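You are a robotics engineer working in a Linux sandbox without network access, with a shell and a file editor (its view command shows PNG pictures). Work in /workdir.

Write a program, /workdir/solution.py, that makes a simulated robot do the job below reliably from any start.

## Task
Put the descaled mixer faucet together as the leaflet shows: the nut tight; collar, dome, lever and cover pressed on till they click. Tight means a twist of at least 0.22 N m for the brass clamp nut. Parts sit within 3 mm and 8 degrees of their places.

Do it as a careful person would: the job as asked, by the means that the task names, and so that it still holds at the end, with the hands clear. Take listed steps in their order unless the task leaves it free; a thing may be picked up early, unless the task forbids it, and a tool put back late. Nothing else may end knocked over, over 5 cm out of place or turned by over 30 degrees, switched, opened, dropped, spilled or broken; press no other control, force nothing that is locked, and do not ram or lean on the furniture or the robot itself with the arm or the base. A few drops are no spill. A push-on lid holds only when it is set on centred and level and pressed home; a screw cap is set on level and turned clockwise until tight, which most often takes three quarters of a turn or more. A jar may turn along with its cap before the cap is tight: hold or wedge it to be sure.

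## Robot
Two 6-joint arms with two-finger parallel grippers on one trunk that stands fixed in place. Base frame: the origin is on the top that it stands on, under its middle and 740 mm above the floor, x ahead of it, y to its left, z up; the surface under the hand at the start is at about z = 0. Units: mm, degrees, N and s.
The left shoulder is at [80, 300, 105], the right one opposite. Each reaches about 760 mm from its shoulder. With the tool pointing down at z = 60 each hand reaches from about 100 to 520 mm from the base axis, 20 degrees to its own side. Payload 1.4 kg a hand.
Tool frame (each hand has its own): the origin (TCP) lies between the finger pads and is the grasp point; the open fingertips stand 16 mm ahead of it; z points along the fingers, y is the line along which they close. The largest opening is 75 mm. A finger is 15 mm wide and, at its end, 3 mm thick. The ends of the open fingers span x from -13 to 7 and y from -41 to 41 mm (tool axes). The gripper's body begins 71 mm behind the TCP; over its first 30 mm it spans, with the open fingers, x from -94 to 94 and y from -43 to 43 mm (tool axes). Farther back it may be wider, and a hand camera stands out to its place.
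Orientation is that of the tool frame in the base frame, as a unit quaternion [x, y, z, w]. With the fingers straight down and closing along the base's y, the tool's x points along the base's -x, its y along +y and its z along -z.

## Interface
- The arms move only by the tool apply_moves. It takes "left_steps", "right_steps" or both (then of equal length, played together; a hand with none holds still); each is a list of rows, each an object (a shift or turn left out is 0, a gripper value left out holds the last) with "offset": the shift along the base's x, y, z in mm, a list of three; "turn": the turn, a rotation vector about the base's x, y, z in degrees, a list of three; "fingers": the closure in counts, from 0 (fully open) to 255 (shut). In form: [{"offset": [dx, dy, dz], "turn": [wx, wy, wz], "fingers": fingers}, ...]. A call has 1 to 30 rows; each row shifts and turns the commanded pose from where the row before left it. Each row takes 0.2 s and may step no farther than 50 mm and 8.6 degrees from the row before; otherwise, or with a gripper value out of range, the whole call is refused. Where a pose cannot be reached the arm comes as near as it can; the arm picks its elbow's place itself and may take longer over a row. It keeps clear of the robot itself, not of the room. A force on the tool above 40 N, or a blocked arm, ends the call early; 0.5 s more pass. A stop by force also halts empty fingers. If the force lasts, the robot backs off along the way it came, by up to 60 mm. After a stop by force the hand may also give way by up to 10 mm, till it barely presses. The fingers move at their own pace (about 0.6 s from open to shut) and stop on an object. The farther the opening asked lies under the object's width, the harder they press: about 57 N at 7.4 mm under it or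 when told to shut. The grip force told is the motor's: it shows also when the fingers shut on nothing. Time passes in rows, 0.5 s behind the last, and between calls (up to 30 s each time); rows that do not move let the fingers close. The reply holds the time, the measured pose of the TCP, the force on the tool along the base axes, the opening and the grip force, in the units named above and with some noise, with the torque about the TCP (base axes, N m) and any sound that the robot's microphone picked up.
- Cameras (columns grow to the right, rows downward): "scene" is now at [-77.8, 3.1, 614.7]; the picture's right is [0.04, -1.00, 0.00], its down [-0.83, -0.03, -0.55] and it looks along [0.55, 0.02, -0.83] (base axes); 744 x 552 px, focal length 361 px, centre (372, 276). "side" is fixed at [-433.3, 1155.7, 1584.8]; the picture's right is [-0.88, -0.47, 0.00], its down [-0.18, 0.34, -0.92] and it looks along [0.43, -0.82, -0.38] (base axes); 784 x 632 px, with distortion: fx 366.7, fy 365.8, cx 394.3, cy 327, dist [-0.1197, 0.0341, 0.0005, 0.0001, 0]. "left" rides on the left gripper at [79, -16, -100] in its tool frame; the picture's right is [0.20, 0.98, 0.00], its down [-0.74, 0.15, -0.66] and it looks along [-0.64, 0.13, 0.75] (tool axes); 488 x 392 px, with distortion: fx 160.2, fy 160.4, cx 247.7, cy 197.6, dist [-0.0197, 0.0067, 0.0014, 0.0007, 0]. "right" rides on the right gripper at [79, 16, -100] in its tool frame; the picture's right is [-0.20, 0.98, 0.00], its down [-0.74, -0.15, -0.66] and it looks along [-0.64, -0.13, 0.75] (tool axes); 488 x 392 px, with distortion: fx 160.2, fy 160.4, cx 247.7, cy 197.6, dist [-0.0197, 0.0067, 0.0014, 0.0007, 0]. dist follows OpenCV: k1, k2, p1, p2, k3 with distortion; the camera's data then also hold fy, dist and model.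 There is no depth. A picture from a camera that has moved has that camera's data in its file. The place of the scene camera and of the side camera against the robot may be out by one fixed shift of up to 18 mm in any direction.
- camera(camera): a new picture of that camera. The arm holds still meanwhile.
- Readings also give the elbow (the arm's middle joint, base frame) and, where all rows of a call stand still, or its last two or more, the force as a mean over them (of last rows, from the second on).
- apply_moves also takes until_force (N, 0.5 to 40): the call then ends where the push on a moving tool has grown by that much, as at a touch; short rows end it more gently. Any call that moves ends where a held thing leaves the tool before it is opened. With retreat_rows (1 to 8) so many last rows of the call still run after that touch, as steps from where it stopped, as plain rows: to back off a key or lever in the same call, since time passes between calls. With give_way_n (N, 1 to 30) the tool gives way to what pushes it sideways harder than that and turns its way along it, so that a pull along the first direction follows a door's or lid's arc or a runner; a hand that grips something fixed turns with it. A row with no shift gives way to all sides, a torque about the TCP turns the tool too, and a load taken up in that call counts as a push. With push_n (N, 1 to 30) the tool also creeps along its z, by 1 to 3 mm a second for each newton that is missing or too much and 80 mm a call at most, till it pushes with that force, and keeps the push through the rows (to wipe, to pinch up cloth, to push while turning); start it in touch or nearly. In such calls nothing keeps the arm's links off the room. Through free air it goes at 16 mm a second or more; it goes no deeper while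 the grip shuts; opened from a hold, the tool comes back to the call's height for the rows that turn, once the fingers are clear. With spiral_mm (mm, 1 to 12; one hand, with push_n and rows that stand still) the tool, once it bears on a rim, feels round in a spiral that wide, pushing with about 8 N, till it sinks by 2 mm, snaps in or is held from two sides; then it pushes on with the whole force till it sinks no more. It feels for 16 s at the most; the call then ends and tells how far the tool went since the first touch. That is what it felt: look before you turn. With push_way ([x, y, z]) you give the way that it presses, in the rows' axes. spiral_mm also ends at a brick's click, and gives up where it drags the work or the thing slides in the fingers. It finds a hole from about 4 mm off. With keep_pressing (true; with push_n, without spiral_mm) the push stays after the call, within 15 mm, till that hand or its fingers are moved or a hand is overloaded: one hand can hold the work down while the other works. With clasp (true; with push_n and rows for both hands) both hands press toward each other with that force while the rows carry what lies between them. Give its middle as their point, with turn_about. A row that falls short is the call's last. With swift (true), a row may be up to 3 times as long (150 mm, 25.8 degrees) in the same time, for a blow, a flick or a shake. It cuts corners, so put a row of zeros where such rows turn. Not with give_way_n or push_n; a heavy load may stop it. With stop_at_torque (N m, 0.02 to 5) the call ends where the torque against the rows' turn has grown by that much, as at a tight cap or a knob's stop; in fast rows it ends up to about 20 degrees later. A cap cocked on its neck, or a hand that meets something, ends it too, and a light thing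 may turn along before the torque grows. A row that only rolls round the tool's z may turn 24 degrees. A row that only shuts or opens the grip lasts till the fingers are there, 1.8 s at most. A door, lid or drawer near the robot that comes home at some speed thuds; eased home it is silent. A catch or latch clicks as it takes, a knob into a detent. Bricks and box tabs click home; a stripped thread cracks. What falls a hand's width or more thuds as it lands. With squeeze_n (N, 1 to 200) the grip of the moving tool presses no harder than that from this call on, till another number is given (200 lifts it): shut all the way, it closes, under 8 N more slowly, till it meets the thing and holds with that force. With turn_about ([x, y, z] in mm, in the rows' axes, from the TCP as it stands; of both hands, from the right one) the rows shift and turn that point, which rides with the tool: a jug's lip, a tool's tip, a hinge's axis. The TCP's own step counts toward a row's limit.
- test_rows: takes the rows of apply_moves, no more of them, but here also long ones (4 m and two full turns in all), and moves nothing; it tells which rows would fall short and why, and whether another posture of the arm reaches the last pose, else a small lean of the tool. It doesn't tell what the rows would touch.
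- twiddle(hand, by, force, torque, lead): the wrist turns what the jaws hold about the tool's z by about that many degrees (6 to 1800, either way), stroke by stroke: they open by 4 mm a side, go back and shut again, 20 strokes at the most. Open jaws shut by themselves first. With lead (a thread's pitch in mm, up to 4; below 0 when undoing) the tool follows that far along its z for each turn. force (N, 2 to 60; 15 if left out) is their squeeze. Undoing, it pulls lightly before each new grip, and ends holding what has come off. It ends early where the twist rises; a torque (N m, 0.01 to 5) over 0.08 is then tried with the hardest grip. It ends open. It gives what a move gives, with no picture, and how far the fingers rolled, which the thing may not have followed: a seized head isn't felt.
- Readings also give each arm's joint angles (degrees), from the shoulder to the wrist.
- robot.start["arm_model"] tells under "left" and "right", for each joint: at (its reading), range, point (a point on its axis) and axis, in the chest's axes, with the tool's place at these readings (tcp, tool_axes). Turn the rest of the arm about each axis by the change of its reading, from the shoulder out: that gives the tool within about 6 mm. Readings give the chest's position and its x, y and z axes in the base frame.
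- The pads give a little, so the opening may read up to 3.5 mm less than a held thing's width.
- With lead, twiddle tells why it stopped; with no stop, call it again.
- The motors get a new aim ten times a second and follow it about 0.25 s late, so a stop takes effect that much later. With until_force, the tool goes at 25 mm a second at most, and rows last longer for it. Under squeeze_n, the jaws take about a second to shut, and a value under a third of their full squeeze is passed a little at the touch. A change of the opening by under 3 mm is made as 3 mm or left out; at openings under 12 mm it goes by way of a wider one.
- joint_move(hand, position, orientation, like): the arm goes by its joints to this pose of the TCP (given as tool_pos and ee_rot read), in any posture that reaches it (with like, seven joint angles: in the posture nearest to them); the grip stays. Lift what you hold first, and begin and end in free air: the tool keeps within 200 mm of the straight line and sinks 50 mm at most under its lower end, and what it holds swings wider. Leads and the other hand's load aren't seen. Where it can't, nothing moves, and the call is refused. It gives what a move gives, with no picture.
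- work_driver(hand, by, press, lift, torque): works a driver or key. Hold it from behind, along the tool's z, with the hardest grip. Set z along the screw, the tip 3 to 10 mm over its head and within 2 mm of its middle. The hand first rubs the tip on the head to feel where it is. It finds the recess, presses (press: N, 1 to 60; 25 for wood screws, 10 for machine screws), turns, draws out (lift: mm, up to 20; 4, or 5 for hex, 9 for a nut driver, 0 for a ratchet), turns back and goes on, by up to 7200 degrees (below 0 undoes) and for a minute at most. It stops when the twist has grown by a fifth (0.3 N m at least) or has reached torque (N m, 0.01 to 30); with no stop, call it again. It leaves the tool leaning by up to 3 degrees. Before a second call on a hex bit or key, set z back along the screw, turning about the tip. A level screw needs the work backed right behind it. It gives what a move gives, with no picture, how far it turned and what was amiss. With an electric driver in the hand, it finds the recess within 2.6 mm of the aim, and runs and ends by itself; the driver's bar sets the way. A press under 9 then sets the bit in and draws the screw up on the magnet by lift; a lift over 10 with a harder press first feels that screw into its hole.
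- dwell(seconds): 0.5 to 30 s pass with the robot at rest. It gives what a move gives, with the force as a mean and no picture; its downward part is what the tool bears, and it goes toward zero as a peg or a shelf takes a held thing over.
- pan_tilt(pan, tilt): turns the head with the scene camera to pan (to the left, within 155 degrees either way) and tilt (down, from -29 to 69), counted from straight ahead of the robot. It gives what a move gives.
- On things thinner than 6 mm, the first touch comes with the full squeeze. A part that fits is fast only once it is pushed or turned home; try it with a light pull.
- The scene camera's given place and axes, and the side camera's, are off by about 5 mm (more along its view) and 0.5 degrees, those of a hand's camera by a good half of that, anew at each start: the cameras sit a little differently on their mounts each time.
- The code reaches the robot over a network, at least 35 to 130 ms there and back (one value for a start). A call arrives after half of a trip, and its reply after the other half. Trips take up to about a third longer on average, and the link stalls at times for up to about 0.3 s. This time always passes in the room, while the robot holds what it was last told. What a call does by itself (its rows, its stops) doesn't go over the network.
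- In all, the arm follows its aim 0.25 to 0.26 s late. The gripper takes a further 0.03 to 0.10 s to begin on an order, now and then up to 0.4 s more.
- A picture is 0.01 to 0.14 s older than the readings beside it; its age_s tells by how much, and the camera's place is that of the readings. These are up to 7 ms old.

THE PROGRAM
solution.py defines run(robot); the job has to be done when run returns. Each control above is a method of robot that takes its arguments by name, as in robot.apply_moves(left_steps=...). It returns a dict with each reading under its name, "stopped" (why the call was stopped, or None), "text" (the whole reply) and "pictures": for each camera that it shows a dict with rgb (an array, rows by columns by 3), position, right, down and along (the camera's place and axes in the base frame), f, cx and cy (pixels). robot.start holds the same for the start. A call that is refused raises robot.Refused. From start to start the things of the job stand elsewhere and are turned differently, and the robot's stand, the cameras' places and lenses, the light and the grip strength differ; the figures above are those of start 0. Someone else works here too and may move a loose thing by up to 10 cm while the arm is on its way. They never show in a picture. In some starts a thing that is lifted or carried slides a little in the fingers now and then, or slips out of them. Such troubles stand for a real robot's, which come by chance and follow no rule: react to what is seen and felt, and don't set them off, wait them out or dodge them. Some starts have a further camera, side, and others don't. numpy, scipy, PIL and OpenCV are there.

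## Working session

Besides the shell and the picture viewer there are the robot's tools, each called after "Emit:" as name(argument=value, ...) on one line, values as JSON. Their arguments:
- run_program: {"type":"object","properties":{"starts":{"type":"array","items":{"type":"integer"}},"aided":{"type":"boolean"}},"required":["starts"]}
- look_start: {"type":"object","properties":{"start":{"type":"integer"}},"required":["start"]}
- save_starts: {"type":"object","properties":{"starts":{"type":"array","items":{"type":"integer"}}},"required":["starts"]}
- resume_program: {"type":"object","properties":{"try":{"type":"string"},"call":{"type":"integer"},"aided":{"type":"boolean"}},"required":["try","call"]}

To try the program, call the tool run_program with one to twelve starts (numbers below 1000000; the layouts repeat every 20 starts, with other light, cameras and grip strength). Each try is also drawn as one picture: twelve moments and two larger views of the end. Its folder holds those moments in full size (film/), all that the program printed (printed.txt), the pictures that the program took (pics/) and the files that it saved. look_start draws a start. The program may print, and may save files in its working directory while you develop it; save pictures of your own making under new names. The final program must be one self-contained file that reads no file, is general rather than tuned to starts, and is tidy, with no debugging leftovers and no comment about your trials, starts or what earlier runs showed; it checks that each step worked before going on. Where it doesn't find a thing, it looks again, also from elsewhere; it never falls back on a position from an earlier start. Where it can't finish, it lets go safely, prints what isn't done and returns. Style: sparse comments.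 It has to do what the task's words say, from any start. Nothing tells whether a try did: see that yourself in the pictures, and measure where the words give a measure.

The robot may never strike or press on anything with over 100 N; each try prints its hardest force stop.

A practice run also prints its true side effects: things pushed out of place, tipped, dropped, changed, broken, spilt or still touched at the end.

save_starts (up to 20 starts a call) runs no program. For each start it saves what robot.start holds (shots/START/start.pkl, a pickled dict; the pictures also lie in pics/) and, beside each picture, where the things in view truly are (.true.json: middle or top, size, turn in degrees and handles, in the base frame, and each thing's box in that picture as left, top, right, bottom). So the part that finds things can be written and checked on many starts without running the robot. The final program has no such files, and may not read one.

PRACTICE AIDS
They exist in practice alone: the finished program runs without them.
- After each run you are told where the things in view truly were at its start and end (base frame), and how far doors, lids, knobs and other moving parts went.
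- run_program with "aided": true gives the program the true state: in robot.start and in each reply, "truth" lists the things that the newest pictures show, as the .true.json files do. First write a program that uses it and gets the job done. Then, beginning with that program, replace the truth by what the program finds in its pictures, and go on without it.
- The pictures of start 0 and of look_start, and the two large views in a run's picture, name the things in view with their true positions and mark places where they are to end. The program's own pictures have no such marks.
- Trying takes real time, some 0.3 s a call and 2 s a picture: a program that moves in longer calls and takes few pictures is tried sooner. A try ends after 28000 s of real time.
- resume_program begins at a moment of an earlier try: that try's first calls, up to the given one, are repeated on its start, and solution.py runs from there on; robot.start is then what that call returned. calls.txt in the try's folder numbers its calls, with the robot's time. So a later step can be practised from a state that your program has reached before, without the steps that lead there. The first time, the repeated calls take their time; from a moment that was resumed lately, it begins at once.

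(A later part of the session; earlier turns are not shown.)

```bash
cd /workdir && cat src/f_scene.py
```

```text
# ---------------------------------------------------------------- the scene

# The middle and the half width of the bench within the arms' reach.
AHEAD, BENCH = np.array([330.0, 0.0]), 520


class Part(Thing):
    """Its parent is nothing while it lies about, then a palm, then the faucet's body."""

    def __init__(self, world, kind):
        super().__init__(world, kind.name, kind.shape(GREY))
        self.kind = kind
        self.astray = self.seen = self.fast = self.done = False
        self.gape = kind.width + 14 if kind.aside else min(75, kind.width + 28)
        eyes = np.array([(300.0, 200, 150), (-300, 200, -150), (0, -300, 20)])
        corners = [piece.corners[::3] for piece in self.shape if isinstance(piece, Hull)]
        self.cloud = np.vstack([edges_of(self.shape, eye)[::4, :3] for eye in eyes] + corners)

    def fills(self, opening):
        return -min(5, self.kind.width / 2) < opening - self.kind.width < 2.5

    def grasp(self, arm, heading, lean):
        at, kind = self.pose(), self.kind
        hold = kind.hold if abs(at[2, 3] - kind.lies) < 3 else max(kind.hold, 7.5)
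        return at @ leaning([0, 0, hold], heading - bearing(at[:3, 0]), lean) @ frame([0, arm.sign * kind.aside, 0] - PAD)

    def drooping(self, pose):
        """The pose in which it lies when it is off its prop."""
        edge = np.array([self.kind.width / 2, 0, 0])
        return pose @ frame(edge, rot([0, 13, 0])) @ frame(-edge)


class Scene:
    """Where everything is: finds things, and moves the hands freely among them."""

    def __init__(self, robot):
        self.robot, self.world = robot, World()
        self.arms = [Arm(robot, self.world, side) for side in ("right", "left")]
        self.body = Thing(self.world, "faucet body", body_shape())
        self.trays = {name: Thing(self.world, name + " tray", tray_shape(look))
                      for name, look in (("yellow", YELLOW), ("orange", ORANGE))}
        self.parts = [Part(self.world, kind) for kind in STEPS]
        self.props = {part: Thing(self.world, "prop", [Hull(box(*part.kind.prop), swell=-4)])
                      for part in self.parts if part.kind.prop}
        self.anchors = [self.body, *self.trays.values()]
        self.ground = [*self.trays.values(), *self.props.values()]
        for thing in [self.body] + self.ground + self.parts:
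            thing.T, thing.present = upright(yaw=180), False

    def other(self, arm):
        return self.arms[arm is self.arms[0]]

    def held(self, arm):
        return [part for part in self.parts if part.parent is arm.palm]

    def faucet(self):
        return [self.body] + [part for part in self.parts if part.parent is self.body]

    # Moving among things

    def clear(self, arm, pose, opening, margin, ignore=(), absent=(), berth=7):
        """Whether the hand, with what it holds, is free at this pose. The fingers may touch what is ignored."""
        away = [thing for each in (arm, *absent) for thing in (each.tool, each.camera)]
        fingers, hand = (carry(pose, points) for points in arm.bulk(opening))
        held, faucet = self.held(arm), self.faucet()
        near = np.vstack([fingers] + [carry(pose @ arm.palm.T @ part.T, part.cloud) for part in held])
        for thing in self.world.things:
            if thing.present and thing.shape and thing not in away + held:
                wide = berth if thing in faucet else 7
                if thing.holds(hand, max(margin, wide)) or thing not in ignore and thing.holds(near, max(margin, wide - 7)):
                    return False
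        return hand[:, 2].min() > 12 + margin / 2

    def passable(self, arm, start, way, margin):
        ends, least = (start, way[-1]), min(1.5, arm.links.margin(arm.links.q) - 1)
        for a, b in zip([start] + way, way):
            for k in np.linspace(0, 1, int(max(np.divide(apart(a, b), (20, 10)))) + 2)[1:]:
                pose = arm.eased(blend(a, b, k))
                free = min(apart(pose, end)[0] for end in ends)
                if arm.room(pose) < least or free > 12 and not self.clear(arm, pose, arm.opening, min(margin, 0.3 * free - 2)):
                    return False
        return True

    def travel(self, arm, goal):
        """Moves to the goal by the lowest free way. An idle hand that bars all ways steps aside."""
        start, other = arm.pose(), self.other(arm)
        ways = [[goal]]
        for height in np.arange(max(start[2, 3], goal[2, 3]), 310, 25):
            for shares in ((0, 1), (0.3, 1), (0, 0.7), (0.3, 0.7), (0.5,), (0,)):
                vias = [blend(start, goal, k) for k in shares]
                ways.append([raised(via, height - via[2, 3]) for via in vias] + [goal])
        ways += [[start @ frame([0, y, -60]), goal] for y in (0, 50, -50)]
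        movable = not self.held(other) and min(apart(other.pose(), other.home)[0], apart(goal, arm.home)[0]) > 30
        for margin, way in product((18,) if movable else (18, 11, 6), ways):
            if self.passable(arm, start, way, margin) and arm.would_reach(way):
                return arm.move(*way)
        if not movable:
            raise Setback(f"the {arm.side} hand finds no free way")
        self.withdraw(other)
        return self.travel(arm, goal)

    def withdraw(self, arm):
        if apart(arm.pose(), arm.home)[0] > 25:
            self.travel(arm, arm.home)

    # Finding things

    def look(self, arm, anchors):
        """A picture, in which the anchors fix the camera's pose."""
        shot = arm.shoot()
        for thing in anchors:
            shot.met[thing] = thing.present and self.world.match([shot], self.loaded(thing), 0.54)
            if thing.present and not shot.met[thing]:
                arm.tool.doubt(2.5 * arm.WOBBLE * self.in_view(shot, thing, thing.pose()))
                shot.met[thing] = self.locate_anchor(shot, thing, thing.pose()[:2, 3], 120)
        return shot

    def in_view(self, shot, anchor, pose):
        points = carry(pose, np.outer((90, 140) if anchor is self.body else (0,), UP))
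        return shot.shows(shot.project(points, shot.camera.pose()), 40).any()

    def loaded(self, anchor):
        return [anchor] + [part for part in self.parts if part.done and part.parent is anchor]

    def locate(self, shot, thing, centre, span):
        """Searches one picture for the thing. Gives the share of its outline that was met, or 0."""
        return (self.locate_part if isinstance(thing, Part) else self.locate_anchor)(shot, thing, centre, span)

    def locate_anchor(self, shot, thing, centre, span):
        poses = shot.search(thing.shape, [*centre, 0], span, 12, bearing(thing.pose()[:3, 0]) + np.arange(-90, 90, 10))
        poses = [pose for pose in [thing.pose()] * thing.present + poses if self.in_view(shot, thing, pose)][:4]
        things = self.loaded(thing)
        if not poses:
            return 0
        return self.world.match([shot], things, 0.4 if things[1:] else 0.5, poses, COARSE,
                                anew=(30, 30, 0.1, 0.03, 0.03, 10), sure=0.5)

    def locate_part(self, shot, part, centre, span):
        def vacant(pose):
            others = [other.pose() for other in self.parts if other.present and other is not part]
            return np.hypot(*(pose - self.body.pose())[:2, 3]) > 35 and all(apart(pose, other)[0] > 28 for other in others)

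        def plausible():
            near = [guess for guess in guesses if apart(guess, part.pose())[0] < 15 and kind.fix == "key"]
            return vacant(part.pose()) and (not near or apart(near[0], part.pose())[1] < 30)

        kind, yaw, guesses = part.kind, bearing(part.pose()[:3, 0]), []
        hub = [piece for piece in part.shape if isinstance(piece, Tube) or isinstance(piece, Rim) and piece.r > 5]
        for level in (kind.lies, SLAB) if part.astray else (kind.lies,):
            for pose in [pose for pose in shot.search(hub, [*centre, level], span, 3, [yaw]) if vacant(pose)][:3]:
                if kind.fix == "key":
                    pose = shot.rib_pose(part.shape, pose)
                elif kind.prop:
                    turns = [pose @ upright(yaw=turn) for turn in range(0, 360, 4)]
                    pose, = shot.best(part.shape, turns, lattice(-2, 2, -2, 2, 0, 0, 2), 1)
                guesses += self.rests(part, pose, shot.camera.pose()[:3, 3])
        return self.world.match([shot], [part], 0.12 + kind.shows / 2, guesses, anew=(8, 8, 0.3, 0.2, 0.2, 8),
                                sure=kind.shows, allowed=plausible)

    def floor(self, point):
        for thing, half, height in [(self.body, (70, 100), SLAB)] + [(tray, (135, 120), TRAY) for tray in self.trays.values()]:
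            if thing.present and (abs(carry(inverse(thing.pose()), point)[:2]) < half).all():
                return height
        return 0

    def rests(self, part, pose, eye):
        """The ways in which a part can lie that is seen like this from the eye."""
        if not part.astray:
            return [pose]
        floor, ray = self.floor(pose[:3, 3]), (pose[:3, 3] - eye) / (pose[2, 3] - eye[2])
        poses = [frame((z - pose[2, 3]) * ray) @ pose for z in ({floor, part.kind.lies} if floor == TRAY else {floor})]
        return poses + [part.drooping(pose) for pose in poses if part.kind.prop]

    def go_and_see(self, arm, point, swings=(0, 30, -30, 60, -60)):
        """Brings the hand's camera over the point. Gives whether it could."""
        for swing in swings:
            for lean in (6, 16, 26, 36):
                heading = arm.radial(point) + swing
                pose = leaning(carry(upright(*point, 0, heading), [25 - 4.8 * lean, 0, 195]), heading, lean)
                if arm.room(pose) > 3 and self.clear(arm, pose, 75, 12) and arm.would_reach([pose]):
                    with suppress(Setback):
                        self.travel(arm, pose)
                        return True
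        return False

    def find(self, things, centre, span, rounds=1):
        """Looks around the centre, from ever other places, until all the things are seen. Gives whether they were."""
        for swings in ((0, 30, -30, 60, -60), (45, 70), (-45, -70))[:rounds]:
            for offset in ((0, 0), (0, -0.55), (0, 0.55), (-0.45, 0)):
                point = centre + span * np.array(offset)
                arm = self.arms[int(point[1] > 0)]
                if self.go_and_see(arm, point, swings):
                    shot = self.look(arm, [anchor for anchor in self.anchors if anchor not in things])
                    for thing in things:
                        shot.met[thing] = self.locate(shot, thing, centre, span)
                    note("find", None, [shot], joints=arm.links.T)
                    things = [thing for thing in things if not shot.met[thing]]
                    if not things:
                        return True
        return False

    def hunt(self, thing, centre, span):
        """Looks for the thing where it is likely to be, and then all over the bench."""
        if not (self.find([thing], centre, span, 3) or self.find([thing], AHEAD, BENCH)):
            raise Setback(f"the {thing.name} is nowhere to be seen")

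    def survey(self):
        shots = {}
        for arm in self.arms:
            arm.move(leaning(arm.pose()[:3, 3] + [-20, 0, 70], heading_of(arm.pose()), 16))
            shots[arm] = [Shot(self.robot.start["pictures"][arm.side], arm.camera), arm.shoot()]
        self.hunt(self.body, AHEAD, 300)
        for arm in self.arms:
            self.go_and_see(arm, self.body.pose()[:2, 3] + [0, 70 * arm.sign])
            shots[arm].append(self.look(arm, [self.body]))
            arm.find_fingertips(shots[arm])
            note("tie", None, shots[arm][-1:], joints=arm.links.T, mount=arm.camera.T[:3, 3] - arm.mount[:3, 3])
        for (name, tray), arm in zip(self.trays.items(), self.arms):
            self.hunt(tray, AHEAD + [0, 290 * arm.sign], 350)
            parts = [part for part in self.parts if part.kind.tray == name]
            for part in parts:
                part.T = upright(*tray.pose()[:2, 3], yaw=180)
            self.find(parts, tray.pose()[:2, 3], 170)
        for part, prop in self.props.items():
            if part.present:
                prop.put(self.trays[part.kind.tray], part.pose(), (0, 0))
```

```bash
cd /workdir && cat src/g_job.py
```

```text
# ---------------------------------------------------------------- the job

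# Doubts: of a part lying about, of a part just gripped, and of one that may have slid in the grip.
LOOSE = (4, 4, 0.3, 0.1, 0.1, 3)
GRIPPED = (1.2, 0.3, 1.2, 0.5, 1.5, 0.5)
SLID = (4, 0.3, 4, 2, 8, 2)

# The twist in N m, over the joints' friction, at which the nut counts as tight.
TIGHT = 0.35
# Ways onto the faucet: height over the rim, dip, and shift toward the dipped side.
ENTRIES = {
    "over": [(6, 7, 3), (-1.5, 7, 3), (-3.5, 7, -4), (-7, 3, -4), (-12, 0, 0)],
    "hook": [(9, 12, 2), (1, 12, 2), (1, 12, -3.5), (-2, 5, -3), (-4.5, 1, -2)],
    "into": [(7, 9, -3), (-0.5, 9, -3), (-1, 9, 6), (-3, 8, 6), (-4.5, 3, 4), (-5, 0, 1)],
    "plain": [(4, 0, 0), (-5, 0, 0)],
    "on": [(4, 0, 0), (-2.5, 0, 0)],
}
# Tried in turn: shifts for a part that stays on the rim, and slants for one that wedges on the post.
ASIDES = [(0, 0), (0, 0), (0, 0), (1.5, 0), (-1.5, 0), (0, 1.2), (0, -1.2)]
SLANTS = [(0, 0), (0, -2), (0, 2), (2, 0), (-2, 0)]


class Job(Scene):
    def __init__(self, robot):
        super().__init__(robot)
        # The hand at work, its heading and lean at the faucet, and the poses of tool and part at the last grip.
        self.worker, self.heading, self.lean, self.taken = self.arms[0], 0, 0, None

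    def standing(self, part):
        return inverse(self.body.pose()) @ part.pose()

    def off_axis(self, part):
        return np.hypot(*self.standing(part)[:2, 3])

    def on_axis(self, part, held, z, heading, turn=(0, 0, 0)):
        """The tool pose that has the part, held so, on the faucet's axis with its foot at z."""
        place = self.body.pose() @ upright(z=z, yaw=part.kind.turn or 0)
        if part.kind.turn is None:
            place = place @ upright(yaw=heading - heading_of(place @ inverse(held)))
        return place @ frame(R=rot(turn)) @ inverse(held)

    def target(self, part, z, turn=(0, 0, 0)):
        return self.on_axis(part, self.worker.palm.T @ part.T, z, self.heading, turn)

    def centred(self, point, z, heading):
        """The tool pose that has this point of the tool on the faucet's axis."""
        return leaning(carry(self.body.pose(), [0, 0, z]), heading, self.lean) @ frame(-point)

    # Choosing how to take a part

    def plan_grasp(self, part):
        """An arm and a grasp that is free where the part lies and leaves room in the joints at the faucet, or None."""
        kind, at, post = part.kind, part.pose(), self.body.pose()[:3, 3]
        least, wanted = {"key": (14, 26), "click": (3, 17)}.get(kind.fix, (3, 10))
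        options = []
        for arm, lean, swing in product(self.arms, range(kind.lean, 51, 4), range(-100, 101, 10)):
            reach = np.linalg.norm(at[:2, 3] - arm.links.points[0, :2])
            grasp = part.grasp(arm, arm.radial(at[:3, 3]) + swing, lean)
            hover = self.on_axis(part, inverse(grasp) @ at, kind.hover, arm.radial(post))
            askew = abs(wrap(heading_of(hover) - arm.radial(post)))
            if reach < 620 and askew < (40 if kind.fix == "key" else 70) and (room := arm.room(hover)) > least:
                cost = lean + abs(swing) / 6 + askew / 4 + reach / 8 + 1.5 * max(0, wanted - room)
                if kind.name == "spout":
                    # Held along its pipe, it would droop and hide the post.
                    cost += max(0, 35 - abs(wrap(heading_of(grasp) - bearing(-at[:3, 0])))) / 1.5
                options.append((cost, arm, grasp, raised(hover, kind.seat - kind.hover)))
        for berth, (_, arm, grasp, seated) in product((26, 18, 10), sorted(options, key=lambda option: option[0])):
            if (self.graspable(arm, part, grasp, berth)
                    and self.clear(arm, seated, part.gape, 4, self.faucet(), [self.other(arm)])
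                    and arm.would_reach([raised(grasp, 60), grasp])):
                return arm, grasp
        return None

    def graspable(self, arm, part, grasp, berth=14):
        """Whether the hand can come down to this grasp, giving the faucet that berth."""
        for dz, opening in product((0, 15), (part.kind.width, part.gape)):
            fingers = carry(inverse(part.pose()) @ raised(grasp, dz), arm.bulk(opening)[0])
            if any(piece.holds(fingers, 2.5).any() for piece in part.shape if isinstance(piece, Hull)):
                return False
        return arm.room(grasp, raised(grasp, 60)) > 5 and all(
            self.clear(arm, raised(grasp, dz), part.gape, 4, [part, *self.ground], [self.other(arm)], berth)
            for dz in range(8 if part.pose()[2, 3] > SLAB - 5 else 0, 150, 20))

    def turn_on_tray(self, part):
        """Turns a part where it stands, so that a grasp will suit the faucet."""
        point, post = part.pose()[:3, 3], self.body.pose()[:3, 3]
        arm = self.arms[int(point[1] > 0)]
        wanted = wrap(part.kind.turn - bearing(self.standing(part)[:3, 0]) - arm.radial(post) + arm.radial(point))
        for share, middle in product((1, 0.8, 0.6, 0.4), sorted(range(-90, 91, 15), key=abs)):
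            headings = arm.radial(point) + middle + share * wanted * np.linspace(-0.5, 0.5, 7)
            arc = [part.grasp(arm, heading, 6) for heading in headings]
            if all(self.graspable(arm, part, pose) for pose in arc) and arm.would_reach([raised(arc[0], 60), *arc]):
                self.take(arm, part, arc[0])
                arm.move(*[raised(part.grasp(arm, heading, 6), 5) for heading in headings], step=10)
                return self.set_down(arm, part, raised(arm.pose(), point[2] - part.pose()[2, 3]))
        raise Setback(f"the {part.name} can't be turned")

    def choose_grasp(self, part):
        plan = self.plan_grasp(part)
        if not plan:
            for arm in self.arms:
                self.withdraw(arm)
            plan = self.plan_grasp(part)
        for _ in range(3):
            if not plan and part.kind.turn is not None:
                self.turn_on_tray(part)
                plan = self.plan_grasp(part)
        if not plan:
            raise Setback(f"no grasp suits the {part.name}")
        return plan

    def watch(self, z):
        """Posts the idle hand where its camera sees the faucet across the working hand's view."""
        arm, post = self.other(self.worker), self.body.pose()[:3, 3]
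        for across, lean in product((85, 100, 70, 115), (36, 44, 52)):
            facing = self.heading - arm.sign * across
            pose = leaning(carry(upright(*post, facing), [-150, 0, z + 45]), facing, lean)
            if apart(pose, arm.pose())[0] < 25:
                return
            if arm.room(pose) > 4 and self.clear(arm, pose, 75, 18, absent=[self.worker]) and arm.would_reach([pose]):
                with suppress(Setback):
                    return self.travel(arm, pose)
        self.withdraw(arm)

    def see_both(self):
        return [self.look(arm, [self.body]) for arm in (self.worker, self.other(self.worker))]

    # Taking a part

    def take(self, arm, part, grasp):
        """Closes in on the part under the hand's camera and grips it."""
        kind, inner = part.kind, inverse(part.pose()) @ grasp
        self.worker = arm
        self.travel(arm, raised(grasp, 60))
        part.put(None, part.pose(), LOOSE)
        for height, within in ((16, 2), (0, 0.8)):
            expected = part.pose()
            shot = self.look(arm, [self.trays[kind.tray]])
            met = self.locate(shot, part, expected[:2, 3], 110)
            note("approach", part, [shot], met=met)
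            if height and not met or max(apart(expected, part.pose())) > 12 or abs(expected - part.pose())[2, 3] > 3:
                part.present = met > 0
                raise Setback(f"the {part.name} is not where it was")
            arm.grip(part.gape)
            arm.settle(raised(part.pose() @ inner, height), within, plumb=1 if kind.aside else 0.5)
        arm.grip(0, kind.squeeze)
        note("gripped", part, opening=arm.opening)
        if not part.fills(arm.opening):
            part.present = False
            raise Setback(f"the grip missed the {part.name}")
        self.taken, held = (arm.pose(), part.pose()), inverse(arm.pose()) @ part.pose()
        held[1, 3] -= carry(held, [0, 0, kind.hold])[1] + arm.sign * kind.aside
        arm.palm.put(arm.tool, arm.pose() @ frame(PAD), GRIPPED)
        part.put(arm.palm, arm.pose() @ held, (0, 0, 0, 0, 0, 2))

    def lay(self, part, z):
        """Takes the part to lie loose at this height under where it was."""
        at = part.pose()
        part.put(None, upright(*at[:2, 3], z, bearing(at[:3, 0])), LOOSE)
        part.shape, part.astray = part.kind.shape(GREY), True

    def set_down(self, arm, part, pose):
        arm.move(raised(pose, -1), step=4, free=False)
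        arm.grip(part.gape)
        self.lay(part, self.taken[1][2, 3])
        arm.move(raised(arm.pose(), 60))
        arm.grip(75)

    def in_hand(self, part, shots, floor):
        """Fits the held part, which may have slid or swung in the grip. Gives the share met."""
        arm, before = self.worker, self.world.save()
        guesses = [arm.palm.pose() @ nudge([0, 0, shift, 0, pitch, 0]) for shift, pitch in product((0, 5), (-9, 0, 9))]
        met = self.world.match(shots, [part], floor, guesses, mover=arm.palm, anew=SLID, sure=0.3)
        if met < 0.8 * part.kind.shows:
            self.world.restore(before)
            swings = product(range(-72, 73, 6), (0,) if part.kind.turn is None else (-14, -7, 0, 7, 14))
            poses = [arm.palm.pose() @ nudge([0, 0, 0, 0, pitch, 0]) @ part.T @ upright(yaw=yaw) for pitch, yaw in swings]
            shifts = lattice(-18, 18, 0, 0, -18, 18, 2) @ arm.pose()[:3, :3].T
            guesses += [pose @ inverse(part.T) for pose in shots[0].best(part.shape, poses, shifts, 4)]
            met = self.world.match(shots, [part], floor, guesses, mover=arm.palm, anew=SLID, sure=0.9 * part.kind.shows)
        return met

    def check_grip(self, part, shots, must_show):
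        met = self.in_hand(part, shots, 0.3 if must_show else 0.22)
        note("lifted" if must_show else "align", part, shots, met=met, opening=self.worker.opening)
        slid, swung = apart(self.worker.palm.T, frame(PAD))
        if must_show and not met or slid > 8 or swung > 14 or not part.fills(self.worker.opening):
            raise Setback(f"the {part.name} slid in the grip")

    def pick(self, part):
        arm, grasp = self.choose_grasp(part)
        outward = arm.radial(self.body.pose()[:3, 3])
        entry = self.on_axis(part, inverse(grasp) @ part.pose(), part.kind.meets, outward)
        self.worker, self.heading, self.lean = arm, heading_of(entry), 180 - tilt(entry)
        note("plan", part, arm=arm.side, heading=heading_of(grasp), lean=self.lean, post=self.heading, room=arm.room(entry))
        self.watch(part.kind.meets)
        self.take(arm, part, grasp)
        arm.move(raised(arm.pose(), 15), raised(arm.pose(), 60), step=12)
        part.shape = part.kind.shape()
        self.check_grip(part, [self.look(arm, [])], True)

    # Starting a part on the faucet

    def align(self, part):
        for gap in (9, 6):
            self.watch(part.kind.meets)
            shots = self.see_both()
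            if not any(shot.met[self.body] for shot in shots):
                raise Setback("the faucet is out of sight")
            self.check_grip(part, shots, False)
            if self.off_axis(part) > 4:
                self.worker.settle(self.target(part, max(self.standing(part)[2, 3], part.kind.meets + gap)), 2)
            self.worker.settle(self.target(part, part.kind.meets + gap), 0.6, 4)

    def tipped(self, part, dz, angle, shift):
        """The tool pose with the part over its place, one side dipped and shifted that way."""
        z = part.kind.meets + dz
        level, foot = self.target(part, z), carry(self.body.pose(), [0, 0, z])
        ahead = unit(level[:3, 2] * [1, 1, 0])
        side = {"hook": -self.worker.sign * level[:3, 1], "into": ahead}.get(part.kind.entry, -ahead)
        return frame(foot + shift * side, rot(angle * np.cross(UP, side))) @ frame(-foot) @ level

    def engage(self, part, aside):
        """Dips one edge past the rim, draws it against the wall there, and levels the part going down."""
        arm, offset = self.worker, frame(rot([0, 0, self.heading]) @ [*aside, 0])
        way = [offset @ self.tipped(part, *pose) for pose in ENTRIES[part.kind.entry]]
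        if not arm.would_reach(way):
            self.withdraw(self.other(arm))
        arm.settle(way[0], 0.8, 3)
        arm.move(*way[1:], step=2, free=False)

    def lower(self, part, z, turn=(0, 0, 0)):
        """Takes the part along the axis to this height. Gives whether it kept up."""
        start = self.standing(part)[2, 3]
        for height in np.linspace(start, z, int(abs(start - z) / 13) + 2)[1:]:
            self.worker.move(self.target(part, height, turn), step=3, free=False)
            if self.standing(part)[2, 3] > max(height, part.kind.seat + 4) + 7:
                return False
        return True

    def lift(self, part, z):
        self.worker.settle(raised(self.worker.pose(), z - self.standing(part)[2, 3]), 2, 4)

    def entered(self, part):
        at = self.standing(part)
        return self.off_axis(part) < 6 and tilt(at) < 8 and part.kind.meets - at[2, 3] > (6 if part.kind.fix == "key" else 3.5)

    def seen_to_enter(self, part):
        shots = self.see_both()
        self.in_hand(part, shots, 0.25)
        note("depth", part, shots, opening=self.worker.opening)
        return self.entered(part)

    def sinks(self, part):
        """Eases the engaged part in. Gives the twist at which it went, or None."""
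        kind, first = part.kind, ENTRIES[part.kind.entry][-1][0]
        tries = [(dz, 0) for dz in range(first, -14, -4)] + [(-11, twist) for twist in (4, -4, 8, -8) if kind.fix == "key"]
        for dz, twist in tries:
            if (dz, twist) != tries[0]:
                self.lower(part, kind.meets + dz, twist * UP)
            if self.seen_to_enter(part):
                return twist
            if tilt(self.standing(part)) > 8 or self.off_axis(part) > 1.8:
                break
        return None

    def bring_down(self, part, twist):
        """Takes the part down to its seat; where it wedges, it is drawn back and goes on at another slant."""
        kind = part.kind
        for slant in SLANTS:
            if self.lower(part, kind.seat + (8 if kind.fix == "slide" else -2), (*slant, twist)):
                break
            note("WEDGED", part)
            back = min(self.standing(part)[2, 3] + 12, kind.meets - 7)
            self.worker.move(self.target(part, back, twist * UP), step=3, free=False)
        if kind.fix != "slide":
            self.press(part, carry(part.pose(), [0, 0, kind.hold]))

    def put_on(self, part):
        """Puts the held part on the faucet; where it stays on the rim, it is lifted and aimed anew."""
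        kind = part.kind
        for aside in ASIDES:
            self.align(part)
            self.engage(part, aside)
            twist = 0 if kind.entry in ("hook", "on") else self.sinks(part)
            if twist is not None:
                if kind.fix not in ("drop", "screw"):
                    self.bring_down(part, twist)
                if kind.entry != "on" or part.fast:
                    return
            note("BLOCKED", part)
            self.lift(part, kind.meets + 10)
        raise Setback(f"the {part.name} does not go on")

    def press(self, part, point):
        """Presses the part down; one that clicks, ever harder until it does."""
        arm = self.worker
        for force in (5, 12, 18, 24, 29) if part.kind.fix == "click" else (5,):
            if arm.clicked:
                break
            if not arm.push(point, force):
                self.withdraw(self.other(arm))
            note("pressed", n=force, z=arm.pose()[2, 3], force=arm.force[2])
        arm.push(point, 0)
        part.fast = arm.clicked

    def rise(self, part):
        arm, kind = self.worker, part.kind
        arm.move(raised(arm.pose(), max(kind.meets + kind.hold + 30 - arm.pose()[2, 3], 5)), step=10, free=False)
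        arm.grip(75)

    def place(self, part):
        """Takes the part to sit in its place on the faucet."""
        seat = upright(z=part.kind.seat, yaw=bearing(self.standing(part)[:3, 0]))
        part.put(self.body, self.body.pose() @ seat, (0.5, 0.5, 2, 0.5, 0.5, 3))
        part.shape = part.kind.shape()
        for below in self.loaded(self.body)[1:]:
            below.doubt((0.2, 0.2, 0.2, 0.3, 0.3, 0.7))

    def release(self, part):
        self.worker.grip(part.gape)
        self.place(part)
        self.rise(part)

    def mount(self, part):
        self.pick(part)
        self.travel(self.worker, self.target(part, part.kind.hover))
        checkpoint(self, f"{self.parts.index(part)}a")
        self.worker.clicked = False
        self.put_on(part)
        self.release(part)

    # Making it fast

    def face(self, part):
        """Hands the work to the arm that can best put a finger on the high side of a part that hangs askew."""
        post, across = self.body.pose()[:3, 3], bearing(part.pose()[:3, 2]) + 90
        swings = {arm: wrap(2 * (across - arm.radial(post))) / 2 for arm in self.arms}
        arm = min(swings, key=lambda arm: abs(swings[arm]) - 10 * (arm is self.worker))
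        if arm is not self.worker:
            self.withdraw(self.worker)
        self.worker, self.heading = arm, arm.radial(post)
        self.watch(part.kind.meets)
        return swings[arm]

    def tamp(self, part, swing):
        """Presses the part home with the fingertips; one that hangs askew is first levelled by its high side."""
        kind, at = part.kind, self.standing(part)
        first, inset = kind.meets + kind.top, np.zeros(3)
        if tilt(at) > 6:
            swing = swing / 4 + self.face(part)
            middle = kind.straddle / 2 + 1.5
            high = carry(at, middle * unit(at[2, :3] * [1, 1, 0]) + kind.top * UP)
            first = max(first, high[2])
            inset = min(0, np.hypot(*high[:2]) + 1 - middle) * self.body.pose()[:3, :3] @ unit(high * [1, 1, 0])
        self.place(part)
        arm, heights = self.worker, np.linspace(kind.meets - 2, kind.seat, int((kind.meets - kind.seat) / 12) + 2) + kind.top
        for heading in self.heading + np.clip(swing, -55, 55) * np.linspace(1, 0, 8):
            above, lowest = self.centred(TIP, first + 20, heading), self.centred(TIP, heights[-1], heading)
            if (arm.room(lowest) > 3 and self.clear(arm, lowest, kind.straddle, 4, self.faucet(), [self.other(arm)])
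                    and arm.would_reach([above, lowest])):
                break
        self.travel(arm, above)
        arm.grip(kind.straddle)
        self.see_both()
        arm.settle(frame(inset) @ self.centred(TIP, first + 7, heading), 0.6, 4)
        arm.move(frame(inset) @ self.centred(TIP, first, heading), self.centred(TIP, heights[0], heading), step=2, free=False)
        for z in heights[1:]:
            arm.move(self.centred(TIP, z, heading), step=3, free=False)
            if carry(arm.pose(), TIP)[2] > z + 7:
                break
        note("tamped", tip=carry(inverse(self.body.pose()) @ arm.pose(), TIP), swing=heading - self.heading, wanted=swing, inset=np.linalg.norm(inset), arm=arm.side)
        self.press(part, carry(arm.pose(), TIP))
        arm.move(self.centred(TIP, first + 8, heading), step=8, free=False)
        self.rise(part)

    def around(self, part, heading, dz=0):
        return self.centred(PAD, part.kind.seat + part.kind.hold + 2 + dz, heading)

    def farthest(self, part, step):
        """How far the hand can swing round the nut in this direction."""
        arm, headings = self.worker, [self.heading]
        for heading in self.heading + step * np.arange(1, 30):
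            pose = self.around(part, heading, -2)
            if arm.room(pose, raised(pose, 30)) < 4 or not self.clear(arm, pose, 75, 4, self.faucet()):
                break
            headings.append(heading)
        while len(headings) > 1 and not arm.would_reach([self.around(part, heading, -2) for heading in headings[::-3][::-1]]):
            headings.pop()
        return headings[-1]

    def screw_down(self, part):
        """Turns the nut clockwise in strokes about the post until it is tight."""
        arm, idle = self.worker, []
        self.withdraw(self.other(arm))
        self.travel(arm, self.around(part, self.heading, 45))
        arm.move(self.around(part, self.heading), step=10)
        first, last = self.farthest(part, 5), self.farthest(part, -5) + 10
        for _ in range(int(2500 / max(first - last, 20))):
            arm.move(*[self.around(part, heading) for heading in np.linspace(heading_of(arm.pose()), first, 9)[1:]], step=16)
            self.body.doubt((0.5, 0.5, 0, 0, 0, 1))
            self.look(arm, [self.body])
            note("regrip", part, span=[first, last], idle=idle[-1] if idle else 0)
            arm.settle(self.around(part, first), 1.5)
            arm.grip(0)
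            if not part.fills(arm.opening):
                raise Setback("the grip missed the nut")
            part.fast = self.stroke(part, last, idle)
            arm.grip(75)
            if part.fast:
                break
        arm.move(*[self.around(part, heading) for heading in np.linspace(heading_of(arm.pose()), self.heading, 5)[1:]], step=16)
        self.rise(part)

    def stroke(self, part, last, idle):
        """One stroke. Where the twist rises over that of the idle strokes, small steps tell whether the nut is tight."""
        arm = self.worker
        for _ in range(6):
            friction, start = np.median(idle or [0.15]), heading_of(arm.pose())
            if start < last + 4:
                break
            arc = [self.around(part, heading, -1.5) for heading in np.linspace(start, last, 9)[1:]]
            if arm.move(*arc, step=7, free=False, stop_at_torque=TIGHT) and arm.moment[2] < friction + 0.15:
                idle.append(arm.moment[2])
                break
            start = heading_of(arm.pose())
            for k in range(1, 8):
                arm.move(self.around(part, start - 1.5 * k, -1.5), free=False)
                note("feel", heading=start - 1.5 * k, at=heading_of(arm.pose()), m=arm.moment[2] / 10)
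                if arm.moment[2] > friction + TIGHT:
                    arm.push(arm.pose()[:3, 3], 0)
                    return True
                if k > 3 and arm.moment[2] < friction + 0.1:
                    break
        return False

    def seated(self, part):
        """Looks whether the part sits in its place, or else where on the faucet it is stuck."""
        kind = part.kind
        self.place(part)
        self.body.doubt((2, 2, 0, 0, 0, 3) if kind.fix == "screw" else (1, 1, 0, 0, 0, 0.5))
        self.watch(kind.meets)
        shots = self.see_both()
        stuck = [raised(part.pose(), dz) for dz in np.arange(6, kind.meets - kind.seat + 3, 6)]
        if kind.fix in ("drop", "slide"):
            stuck += [self.body.pose() @ upright(0, 0, kind.meets - 6, yaw) @ frame([angle / 15, 0, 0], rot([0, angle, 0]))
                      for yaw, angle in product(range(0, 360, 45), (14, 30))]
        part.seen = self.world.match(shots, [part], 0.9 * kind.shows, stuck, anew=(1.5, 1.5, 3, 5, 5, 2), sure=0.9 * kind.shows)
        note("released", part, shots, met=part.seen, fast=int(part.fast), lean=bearing(part.pose()[:3, 2]) - self.heading)
        return part.seen and abs(self.standing(part)[2, 3] - kind.seat) < 2.8

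    def swivel(self, part):
        """Looks down on the spout, and turns it by its hub until it points as the leaflet shows."""
        arm = self.worker
        for _ in range(4):
            self.go_and_see(arm, carry(part.pose(), [110, 0, 0])[:2])
            shots = self.see_both()
            part.doubt((0, 0, 0, 0, 0, 6))
            met = self.world.match(shots, [part], 0.3, [part.pose() @ upright(yaw=yaw) for yaw in range(-15, 16, 3)])
            miss = wrap(part.kind.turn - bearing(self.standing(part)[:3, 0]))
            note("swivel", part, shots, met=met)
            if met and abs(miss) < 3:
                return
            self.travel(arm, self.around(part, self.heading, 75))
            arm.move(self.around(part, self.heading, 20), step=10)
            arm.settle(self.around(part, self.heading), 1.2)
            arm.grip(0, 25)
            arm.move(self.around(part, self.heading + miss), step=3, free=False)
            part.correct([0, 0, 0, 0, 0, miss])
            self.release(part)
        raise Setback(f"the {part.name} does not point the right way")

    def secure(self, part):
        for swing in (0, -40, 40, -20, None):
            part.fast &= part.kind.fix != "click" or self.worker.clicked
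            if (part.fast or part.kind.fix not in ("click", "screw")) and self.seated(part):
                return
            if swing is None:
                raise (Setback if part.seen else Unseen)(f"the {part.name} does not seat")
            if part.kind.fix == "screw":
                self.screw_down(part)
            else:
                self.tamp(part, swing)

    # When a step goes wrong

    def put_back(self, part):
        """Sets the held part down where it was taken, as level as the hand can."""
        arm, (gripped, lay) = self.worker, self.taken
        if self.off_axis(part) < 60:
            self.lift(part, max(part.kind.hover, self.standing(part)[2, 3] + 5))
            if self.standing(part)[2, 3] < part.kind.hover - 6:
                raise Setback(f"the {part.name} does not come off the faucet")
        level = lay @ inverse(arm.palm.T @ part.T)
        pose = next((pose for pose in (level, blend(level, gripped, 0.5))
                     if arm.room(pose) > 3 and self.clear(arm, pose, part.gape, 2, self.ground)), gripped)
        self.travel(arm, raised(pose, 50))
        arm.settle(raised(pose, 25), 2)
        self.set_down(arm, part, pose)

    def free_hand(self, part):
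        arm = self.worker
        if self.held(arm) and part.fills(arm.opening):
            return self.release(part) if self.entered(part) else self.put_back(part)
        if self.held(arm):
            if self.off_axis(part) < 15:
                self.place(part)
            else:
                self.lay(part, part.kind.lies)
                part.present = False
        arm.grip(max(part.gape, arm.opening))
        arm.move(raised(arm.pose(), np.clip(240 - arm.pose()[2, 3], 5, 60)), step=10, free=False)
        arm.grip(75)

    def seek(self, part):
        """Looks for a part that has gone missing, first near by."""
        self.lay(part, part.kind.lies)
        last, part.present = part.pose()[:2, 3], False
        if not self.find([part], last, 150):
            self.hunt(part, last, 300)

    def recover(self, part, trouble):
        self.free_hand(part)
        part.astray = True
        if not part.present:
            self.seek(part)
        elif isinstance(trouble, Unseen):
            try:
                self.seek(part)
            except Setback:
                self.place(part)

    def install(self, part):
        trouble = None
        for _ in range(9):
            try:
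                if trouble or not part.present:
                    self.recover(part, trouble)
                if part.parent is None:
                    self.mount(part)
                self.secure(part)
                if part.kind.fix == "rest":
                    self.swivel(part)
                part.done = True
                return
            except Setback as setback:
                trouble = setback
                print(f"Setback: {setback}.")
                note("SETBACK " + str(setback))
        raise trouble

    def work(self):
        failures = (Setback, self.robot.Refused)
        try:
            self.survey()
            checkpoint(self, "s")
            for part in self.parts:
                self.install(part)
                checkpoint(self, self.parts.index(part))
            print("The faucet is put together.")
        except failures as trouble:
            left = [part for part in self.parts if not part.done]
            print(f"Stopped: {trouble}. Not done: {', '.join(part.name for part in left)}.")
            for _ in range(2):
                with suppress(*failures):
                    self.free_hand(left[0])
        for arm in self.arms:
            with suppress(*failures):
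                self.withdraw(arm)


def run(robot):
    Job(robot).work()
```

```bash
cd /workdir && cat src/a_geometry.py src/b_shapes.py src/c_parts.py
```

```text
"""Assembles the mixer faucet with two arms, guided by the hand cameras.

One Kalman filter holds the poses of all parts and the errors of both arms. Each picture
updates it by fitting the outlines of the parts. Units: mm, degrees, N.
"""
import re
from collections.abc import Callable
from contextlib import suppress
from dataclasses import dataclass, replace
from itertools import product

import cv2
import numpy as np
from scipy.linalg import block_diag
from scipy.spatial import ConvexHull
from scipy.spatial.transform import Rotation

UP = np.array([0.0, 0.0, 1.0])


class Setback(Exception):
    """A step did not work out."""


class Unseen(Setback):
    """A part that was put on the faucet is not seen there."""


# ---------------------------------------------------------------- geometry

def unit(v):
    return v / np.maximum(np.linalg.norm(v, axis=-1, keepdims=True), 1e-9)


def rot(degrees):
    return cv2.Rodrigues(np.radians(np.asarray(degrees, float)))[0]


def rotvec(R):
    return np.degrees(Rotation.from_matrix(R).as_rotvec())


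def frame(p=(0, 0, 0), R=np.eye(3)):
    T = np.eye(4)
    T[:3, :3], T[:3, 3] = R, p
    return T


def upright(x=0, y=0, z=0, yaw=0):
    return frame([x, y, z], rot([0, 0, yaw]))


def leaning(p, heading, lean):
    """Tool pose at p with the fingers down, leaning toward the heading."""
    return frame(p, rot([0, 0, heading]) @ rot([0, -lean, 0]) @ np.diag([-1.0, 1.0, -1.0]))


def nudge(x):
    return frame(x[:3], rot(x[3:6]))


def inverse(T):
    return frame(-T[:3, :3].T @ T[:3, 3], T[:3, :3].T)


def carry(T, points):
    return np.asarray(points, float) @ T[:3, :3].T + T[:3, 3]


def wrap(angle):
    return (angle + 180) % 360 - 180


def bearing(v):
    return np.degrees(np.arctan2(v[1], v[0]))


def tilt(T):
    return np.degrees(np.arccos(np.clip(T[2, 2], -1, 1)))


def apart(A, B):
    return np.linalg.norm(A[:3, 3] - B[:3, 3]), np.linalg.norm(rotvec(A[:3, :3] @ B[:3, :3].T))


def heading_of(tool):
    return wrap(bearing(tool[:3, 1]) - 90)


def raised(T, dz):
    return frame([0, 0, dz]) @ T


def blend(A, B, k):
    return frame(A[:3, 3] + k * (B[:3, 3] - A[:3, 3]), rot(k * rotvec(B[:3, :3] @ A[:3, :3].T)) @ A[:3, :3])


# ---------------------------------------------------------------- shapes

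# Colour weights under which a thing is brighter than what lies around it.
ANY = (0, 0, 0)
PALE = (-0.2, 0, 1.0)
DARK = (-0.5, -0.5, 0)
GREY = (-0.8, 0, 1.0)
BLUE = (-0.6, 0, 0.6)
RED = (0.7, -0.9, -0.3)
BRASS = (0.5, 0, -1.3)
BRONZE = (0.7, -0.9, -0.9)
YELLOW = (-0.9, 1.9, -1.0)
ORANGE = (1.3, -1.9, 0)


def edge_set(points, tangents, outward, look):
    return np.hstack([np.broadcast_to(a, points.shape) for a in (points, tangents, outward, look)])


def segment(a, b, outward, look, spacing=2.5):
    a, b = np.asarray(a, float), np.asarray(b, float)
    count = max(1, round(np.linalg.norm(b - a) / spacing))
    return edge_set(a + (np.arange(count)[:, None] + 0.5) / count * (b - a), unit(b - a), outward, look)


NO_EDGES = np.zeros((0, 12))


def edges_of(shape, eye):
    """A shape is a list of pieces. Each shows edges to an eye; the solid ones also hide and hold points."""
    return np.vstack([np.pad(piece.edges(eye), ((0, 0), (0, 1)), constant_values=k) for k, piece in enumerate(shape)])


class Line:
    solid = False

    def __init__(self, a, b, outward, look, spacing=2.5):
        self.set = segment(a, b, outward, look, spacing)

    def edges(self, eye):
        return self.set


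class Rim:
    """A level circle. A negative radius marks the edge of a hole."""
    solid = False

    def __init__(self, r, z, look, arc="all", at=(0, 0)):
        a = np.linspace(0, 2 * np.pi, int(np.clip(2.2 * abs(r), 10, 56)), endpoint=False)
        self.r, self.arc, self.radial = abs(r), arc, np.stack([np.cos(a), np.sin(a), 0 * a], 1)
        self.set = edge_set(abs(r) * self.radial + [*at, z], np.cross(UP, self.radial), np.sign(r) * self.radial, look)

    def edges(self, eye):
        near = self.radial[:, :2] @ eye[:2] > self.r
        return self.set if self.arc == "all" else self.set[near == (self.arc == "near")]


class Tube:
    """An upright tube that may taper to r_top; with a look, its two flanks count as edges."""
    solid = True

    def __init__(self, bore, r, z0, z1, look=None, r_top=None):
        self.bore, self.r, self.z0, self.z1, self.look, self.r_top = bore, r, z0, z1, look, r_top or r

    def edges(self, eye):
        slope = (self.r_top - self.r) / (self.z1 - self.z0)
        cosine = (self.r + slope * (eye[2] - self.z0)) / max(np.linalg.norm(eye[:2]), 1e-6)
        if self.look is None or abs(cosine) >= 1:
            return NO_EDGES
        angles = np.arctan2(eye[1], eye[0]) + np.arccos(cosine) * np.array([1, -1])
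        radials = np.stack([np.cos(angles), np.sin(angles), 0 * angles], 1)
        return np.vstack([segment(self.r * e + self.z0 * UP, self.r_top * e + self.z1 * UP, e, self.look) for e in radials])

    def hides(self, eye, points):
        d = points - eye
        levels = (np.array([[self.z0 + 0.3], [self.z1 - 0.3]]) - eye[2]) / (d[:, 2] + 1e-9)
        first, last = np.maximum(levels.min(0), 0), np.minimum(levels.max(0), 1)
        slope = (self.r_top - self.r) / (self.z1 - self.z0)
        t = first + np.linspace(0, 1, 9)[:, None] * (last - first)
        nearest = np.clip(-(d[:, :2] @ eye[:2]) / ((d[:, :2] ** 2).sum(1) + 1e-9), first, np.maximum(first, last))
        along = eye + np.vstack([t, nearest])[..., None] * d
        r = np.hypot(along[..., 0], along[..., 1])
        within = (r < self.r + slope * (along[..., 2] - self.z0) - 0.3).any(0)
        return (first < last) & within & (r.max(0) > self.bore + 0.3 * np.sign(self.bore))

    def holds(self, points, margin):
        level = (points[:, 2] > self.z0 - margin) & (points[:, 2] < self.z1 + margin)
        return level & (np.hypot(points[:, 0], points[:, 1]) < max(self.r, self.r_top) + margin)


class Hull:
    """A convex solid; with a look, its silhouette above the level floor counts as edges."""
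    solid = True

    def __init__(self, corners, look=None, spacing=2.5, floor=-np.inf, swell=-0.3):
        hull = ConvexHull(corners)
        self.corners, self.planes, self.swell, self.sets = hull.points, hull.equations, swell, []
        for face, others in enumerate(hull.neighbors):
            for k, other in enumerate(others):
                a, b = hull.points[np.delete(hull.simplices[face], k)]
                normals = self.planes[[face, other], :3]
                if look is not None and face < other and normals[0] @ normals[1] < 0.9999 and max(a[2], b[2]) > floor:
                    self.sets.append((face, other, segment(a, b, unit(normals.sum(0)), look, spacing)))

    def edges(self, eye):
        seen = self.planes @ [*eye, 1] > 0
        return np.vstack([NO_EDGES] + [edges for a, b, edges in self.sets if seen[a] != seen[b]])

    def hides(self, eye, points):
        height = self.planes @ [*eye, 1] - self.swell
        rate = (points - eye) @ self.planes[:, :3].T + 1e-12
        t = -height / rate
        return np.where(rate < 0, t, 0).max(1).clip(0) < np.where(rate > 0, t, 1).min(1).clip(max=1)

    def holds(self, points, margin):
        return (points @ self.planes[:, :3].T + self.planes[:, 3] < margin).all(1)


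def box(x0, x1, y0, y1, z0, z1):
    return [(x, y, z) for x in (x0, x1) for y in (y0, y1) for z in (z0, z1)]


def bevelled(x0, x1, y0, y1, z0, z1, bevel):
    spans, inward = np.array([[x0, x1], [y0, y1], [z0, z1]]), bevel * np.array([1, -1])
    return [corner for k in range(3) for corner in box(*np.ravel(spans + np.outer(np.arange(3) != k, inward)))]


def rounded(width, depth, radius, z0, z1):
    a = np.radians(np.arange(4)[:, None] * 90 + [0, 30, 60, 90])
    centres = np.array([[1, 1], [-1, 1], [-1, -1], [1, -1]]) * [width / 2 - radius, depth / 2 - radius]
    outline = (centres[:, None] + radius * np.stack([np.cos(a), np.sin(a)], -1)).reshape(-1, 2)
    return [(x, y, z) for x, y in outline for z in (z0, z1)]


def pipe(start, end, r, look=None):
    """A round bar between two points (x, z)."""
    ends = np.array([[x, 0.0, z] for x, z in (start, end)])
    a = np.linspace(0, 2 * np.pi, 16, endpoint=False)[:, None]
    ring = r * (np.cos(a) * np.cross(unit(ends[1] - ends[0]), [0, 1, 0]) + np.sin(a) * [0, 1, 0])
    return Hull((ends[:, None] + ring).reshape(-1, 3), look, 4)


def lattice(x0, x1, y0, y1, z0, z1, pitch=14):
    spans = [np.linspace(a, b, int(np.ceil(abs(b - a) / pitch)) + 1) for a, b in ((x0, x1), (y0, y1), (z0, z1))]
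    return np.stack(np.meshgrid(*spans), -1).reshape(-1, 3)


def annulus(bore, r, height, look):
    return [Rim(r, height, look, "far"), Rim(r, 0, look, "near"), Rim(-bore, height, look, "near"),
            Rim(-bore, 0, look, "far"), Tube(bore, r, 0, height, look)]


# ---------------------------------------------------------------- the faucet
# Each part's frame lies at the middle of its foot, with x toward its slot, rib, nozzle or handle.
# The level faces of chrome look grey on a tray; elsewhere they may mirror anything.

TRAY, SLAB = 4, 52.2
RIB = lattice(19.8, 19.8, -2.5, 2.5, 8, 35.5, 4)


def body_shape(_=None):
    slot = [Line((19.9, s * 5.1, 127), (19.9, s * 5.1, 157), (0, -s, 0), (0.6, 0.4, 0)) for s in (1, -1)]
    return slot + [Hull(box(-70, 70, -100, 100, 35, SLAB), GREY, 7, floor=40), Hull(box(-68, 68, -98, 98, 0, 35)),
                   Tube(0, 27.9, 52, 76), Rim(27.9, 75.7, ANY), Tube(0, 20.5, 76, 125, BRASS),
                   Tube(18, 20.5, 125, 158.5, BRASS), Rim(20.2, 158.7, BRASS, "far"), Rim(-18, 159, ANY)]


def glide_shape(level=ANY):
    return annulus(22.1, 26.5, 5, PALE if level == GREY else ANY)


def seal_shape(_=None):
    return annulus(22.1, 26.5, 5, DARK)


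def spout_shape(level=ANY):
    return [Tube(21.5, 26.5, 2, 39.7, ANY), Rim(26.5, 39.6, level), Rim(-21.3, 39.6, level), Rim(26.5, 2, ANY, "near"),
            pipe((26, 22), (44, 22), 10, ANY), pipe((44, 22), (128, 52), 10, ANY), pipe((128, 52), (158, 62), 11),
            pipe((156, 32), (156, 64), 12)]


def collar_shape(level=ANY):
    return [Tube(21.5, 27.5, 0, 12, ANY), Rim(27.5, 12, level), Rim(-21.2, 12, level), Rim(27.5, 0, ANY, "near")]


def cartridge_shape(_=None):
    return [Tube(0, 17.3, 0, 7.7), Tube(0, 17.3, 7.7, 37, BLUE), Rim(17.3, 7.7, BLUE, "near"), Rim(17.3, 0, PALE, "near"),
            Rim(17.1, 36.9, BLUE, "far"), Tube(0, 12.3, 37, 50.2, BLUE), Rim(12.1, 50.1, BLUE, "far"),
            Hull(box(-4.2, 4.2, -4.2, 4.2, 50, 72.8), (-0.2, 0, 0.7), floor=51), Hull(box(16.8, 20.4, -4.4, 4.4, 2, 36), RED)]


def nut_shape(_=None):
    return [Tube(13.2, 24, 0, 19.4, BRONZE), Rim(24, 0, BRONZE, "near"), Rim(23.8, 19.4, BRONZE, "far"),
            Tube(13.2, 18, 19.4, 28), Rim(-13.2, 28.1, ANY)]


def dome_shape(level=ANY):
    return [Tube(18, 27.5, 0, 21, ANY), Tube(18, 27.7, 21, 33.8, ANY, 21.2), Rim(21.2, 33.8, level, "far"),
            Rim(-18, 34, level), Rim(27.6, 21, level, "near"), Rim(27.5, 0, ANY, "near")]


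def lever_shape(level=ANY):
    return [Tube(0, 19, 0, 23.2, ANY), Tube(0, 19, 23.2, 26.2, None, 16), Rim(16, 26.2, level, "far"), Rim(19, 0, ANY, "near"),
            Rim(19, 23.2, level, "near"), Tube(0, 3.8, 26.2, 32, DARK), Hull(bevelled(17, 85, -7.9, 7.9, 16, 25.9, 1.6), level),
            Rim(2.5, 26.1, RED, at=(26, -3.6)), Rim(2.5, 26.1, BLUE, at=(26, 3.6))]


def cover_shape(_=None):
    return [Tube(0, 10.9, 0, 9.8, DARK), Rim(10.8, 9.8, DARK, "far"), Rim(10.9, 0, DARK, "near")]


def tray_shape(look):
    return [Hull(rounded(270, 240, 18, 10.9, 11), look, 9, swell=-1)]


@dataclass(frozen=True)
class Kind:
    name: str
    shape: Callable
    tray: str
    entry: str                # its way over the rim
    fix: str                  # how it is made fast
    seat: float               # height of its foot at the end
    width: float              # between the pads
    hold: float               # height of the pads over its foot
    top: float                # height of its upper face
    shows: float              # the least share of its outline that counts as seen
    straddle: float = 44.5    # the opening at which the fingertips stand on that face
    meets: float = 159        # height of its foot where it first meets the faucet
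    hover: float = 173        # height of its foot clear over the faucet
    lies: float = TRAY        # height of its foot on the tray
    aside: float = 0          # from its axis to the pads
    lean: int = 26            # the hand's least lean, which keeps the wrist off its stop over the faucet
    squeeze: float = 200
    turn: float = None        # its direction from the faucet's front, if that matters
    prop: tuple = None        # the block that props it on the tray


GLIDE = Kind("white glide ring", glide_shape, "yellow", "plain", "slide", 75.3, 53, 2.5, 5, 0.6, lies=12, squeeze=25)
SEAL = Kind("black seal ring", seal_shape, "yellow", "hook", "drop", 80.3, 4.8, 8.8, 5, 0.6, lies=12, squeeze=15, aside=24.3)
STEPS = [
    GLIDE,
    SEAL,
    Kind("spout", spout_shape, "orange", "over", "rest", 85.3, 53, 14, 39.7, 0.38,
         lean=34, turn=-55, prop=(136, 176, -20, 20, 0, 30)),
    replace(SEAL, seat=125.3),
    replace(GLIDE, seat=130.3),
    Kind("collar", collar_shape, "yellow", "over", "click", 136, 55, 10, 12, 0.42),
    Kind("cartridge", cartridge_shape, "yellow", "into", "key", 127.7, 24.6, 46.5, 50.2, 0.42, 15, squeeze=30, turn=0),
    Kind("nut", nut_shape, "yellow", "plain", "screw", 149, 48, 13, 28, 0.5, hover=211),
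    Kind("dome", dome_shape, "orange", "over", "click", 148, 55, 11.5, 34, 0.38, 36, 168.4, 211),
    Kind("lever", lever_shape, "orange", "plain", "click", 183, 38, 11.5, 26.2, 0.38, 19, 200.3, 214,
         turn=0, prop=(66, 84, -12, 12, 0, 16)),
    Kind("cover", cover_shape, "orange", "on", "click", 209.2, 22, 9.3, 9.8, 0.6, 12, 215, 230),
]

# Cross-sections of a finger in the tool frame: z, x from, x to, thickness.
FINGERTIP = [(14.5, -5.15, 5.7, 2.8), (-4, -20.9, 6.2, 5.85)]
FINGER = [(15.5, -4.5, 5.7, 2.5), (-4, -21, 6.2, 6), (-52, -60, 10, 25), (-71, -72, 12, 20)]
PAD, TIP = np.array([0.0, 0.0, 10.0]), np.array([5.0, 0.0, 15.5])


def finger(sections, y, **options):
    return Hull([(x, y + np.sign(y) * d, z) for z, x0, x1, depth in sections for x in (x0, x1) for d in (0, depth)], **options)
```

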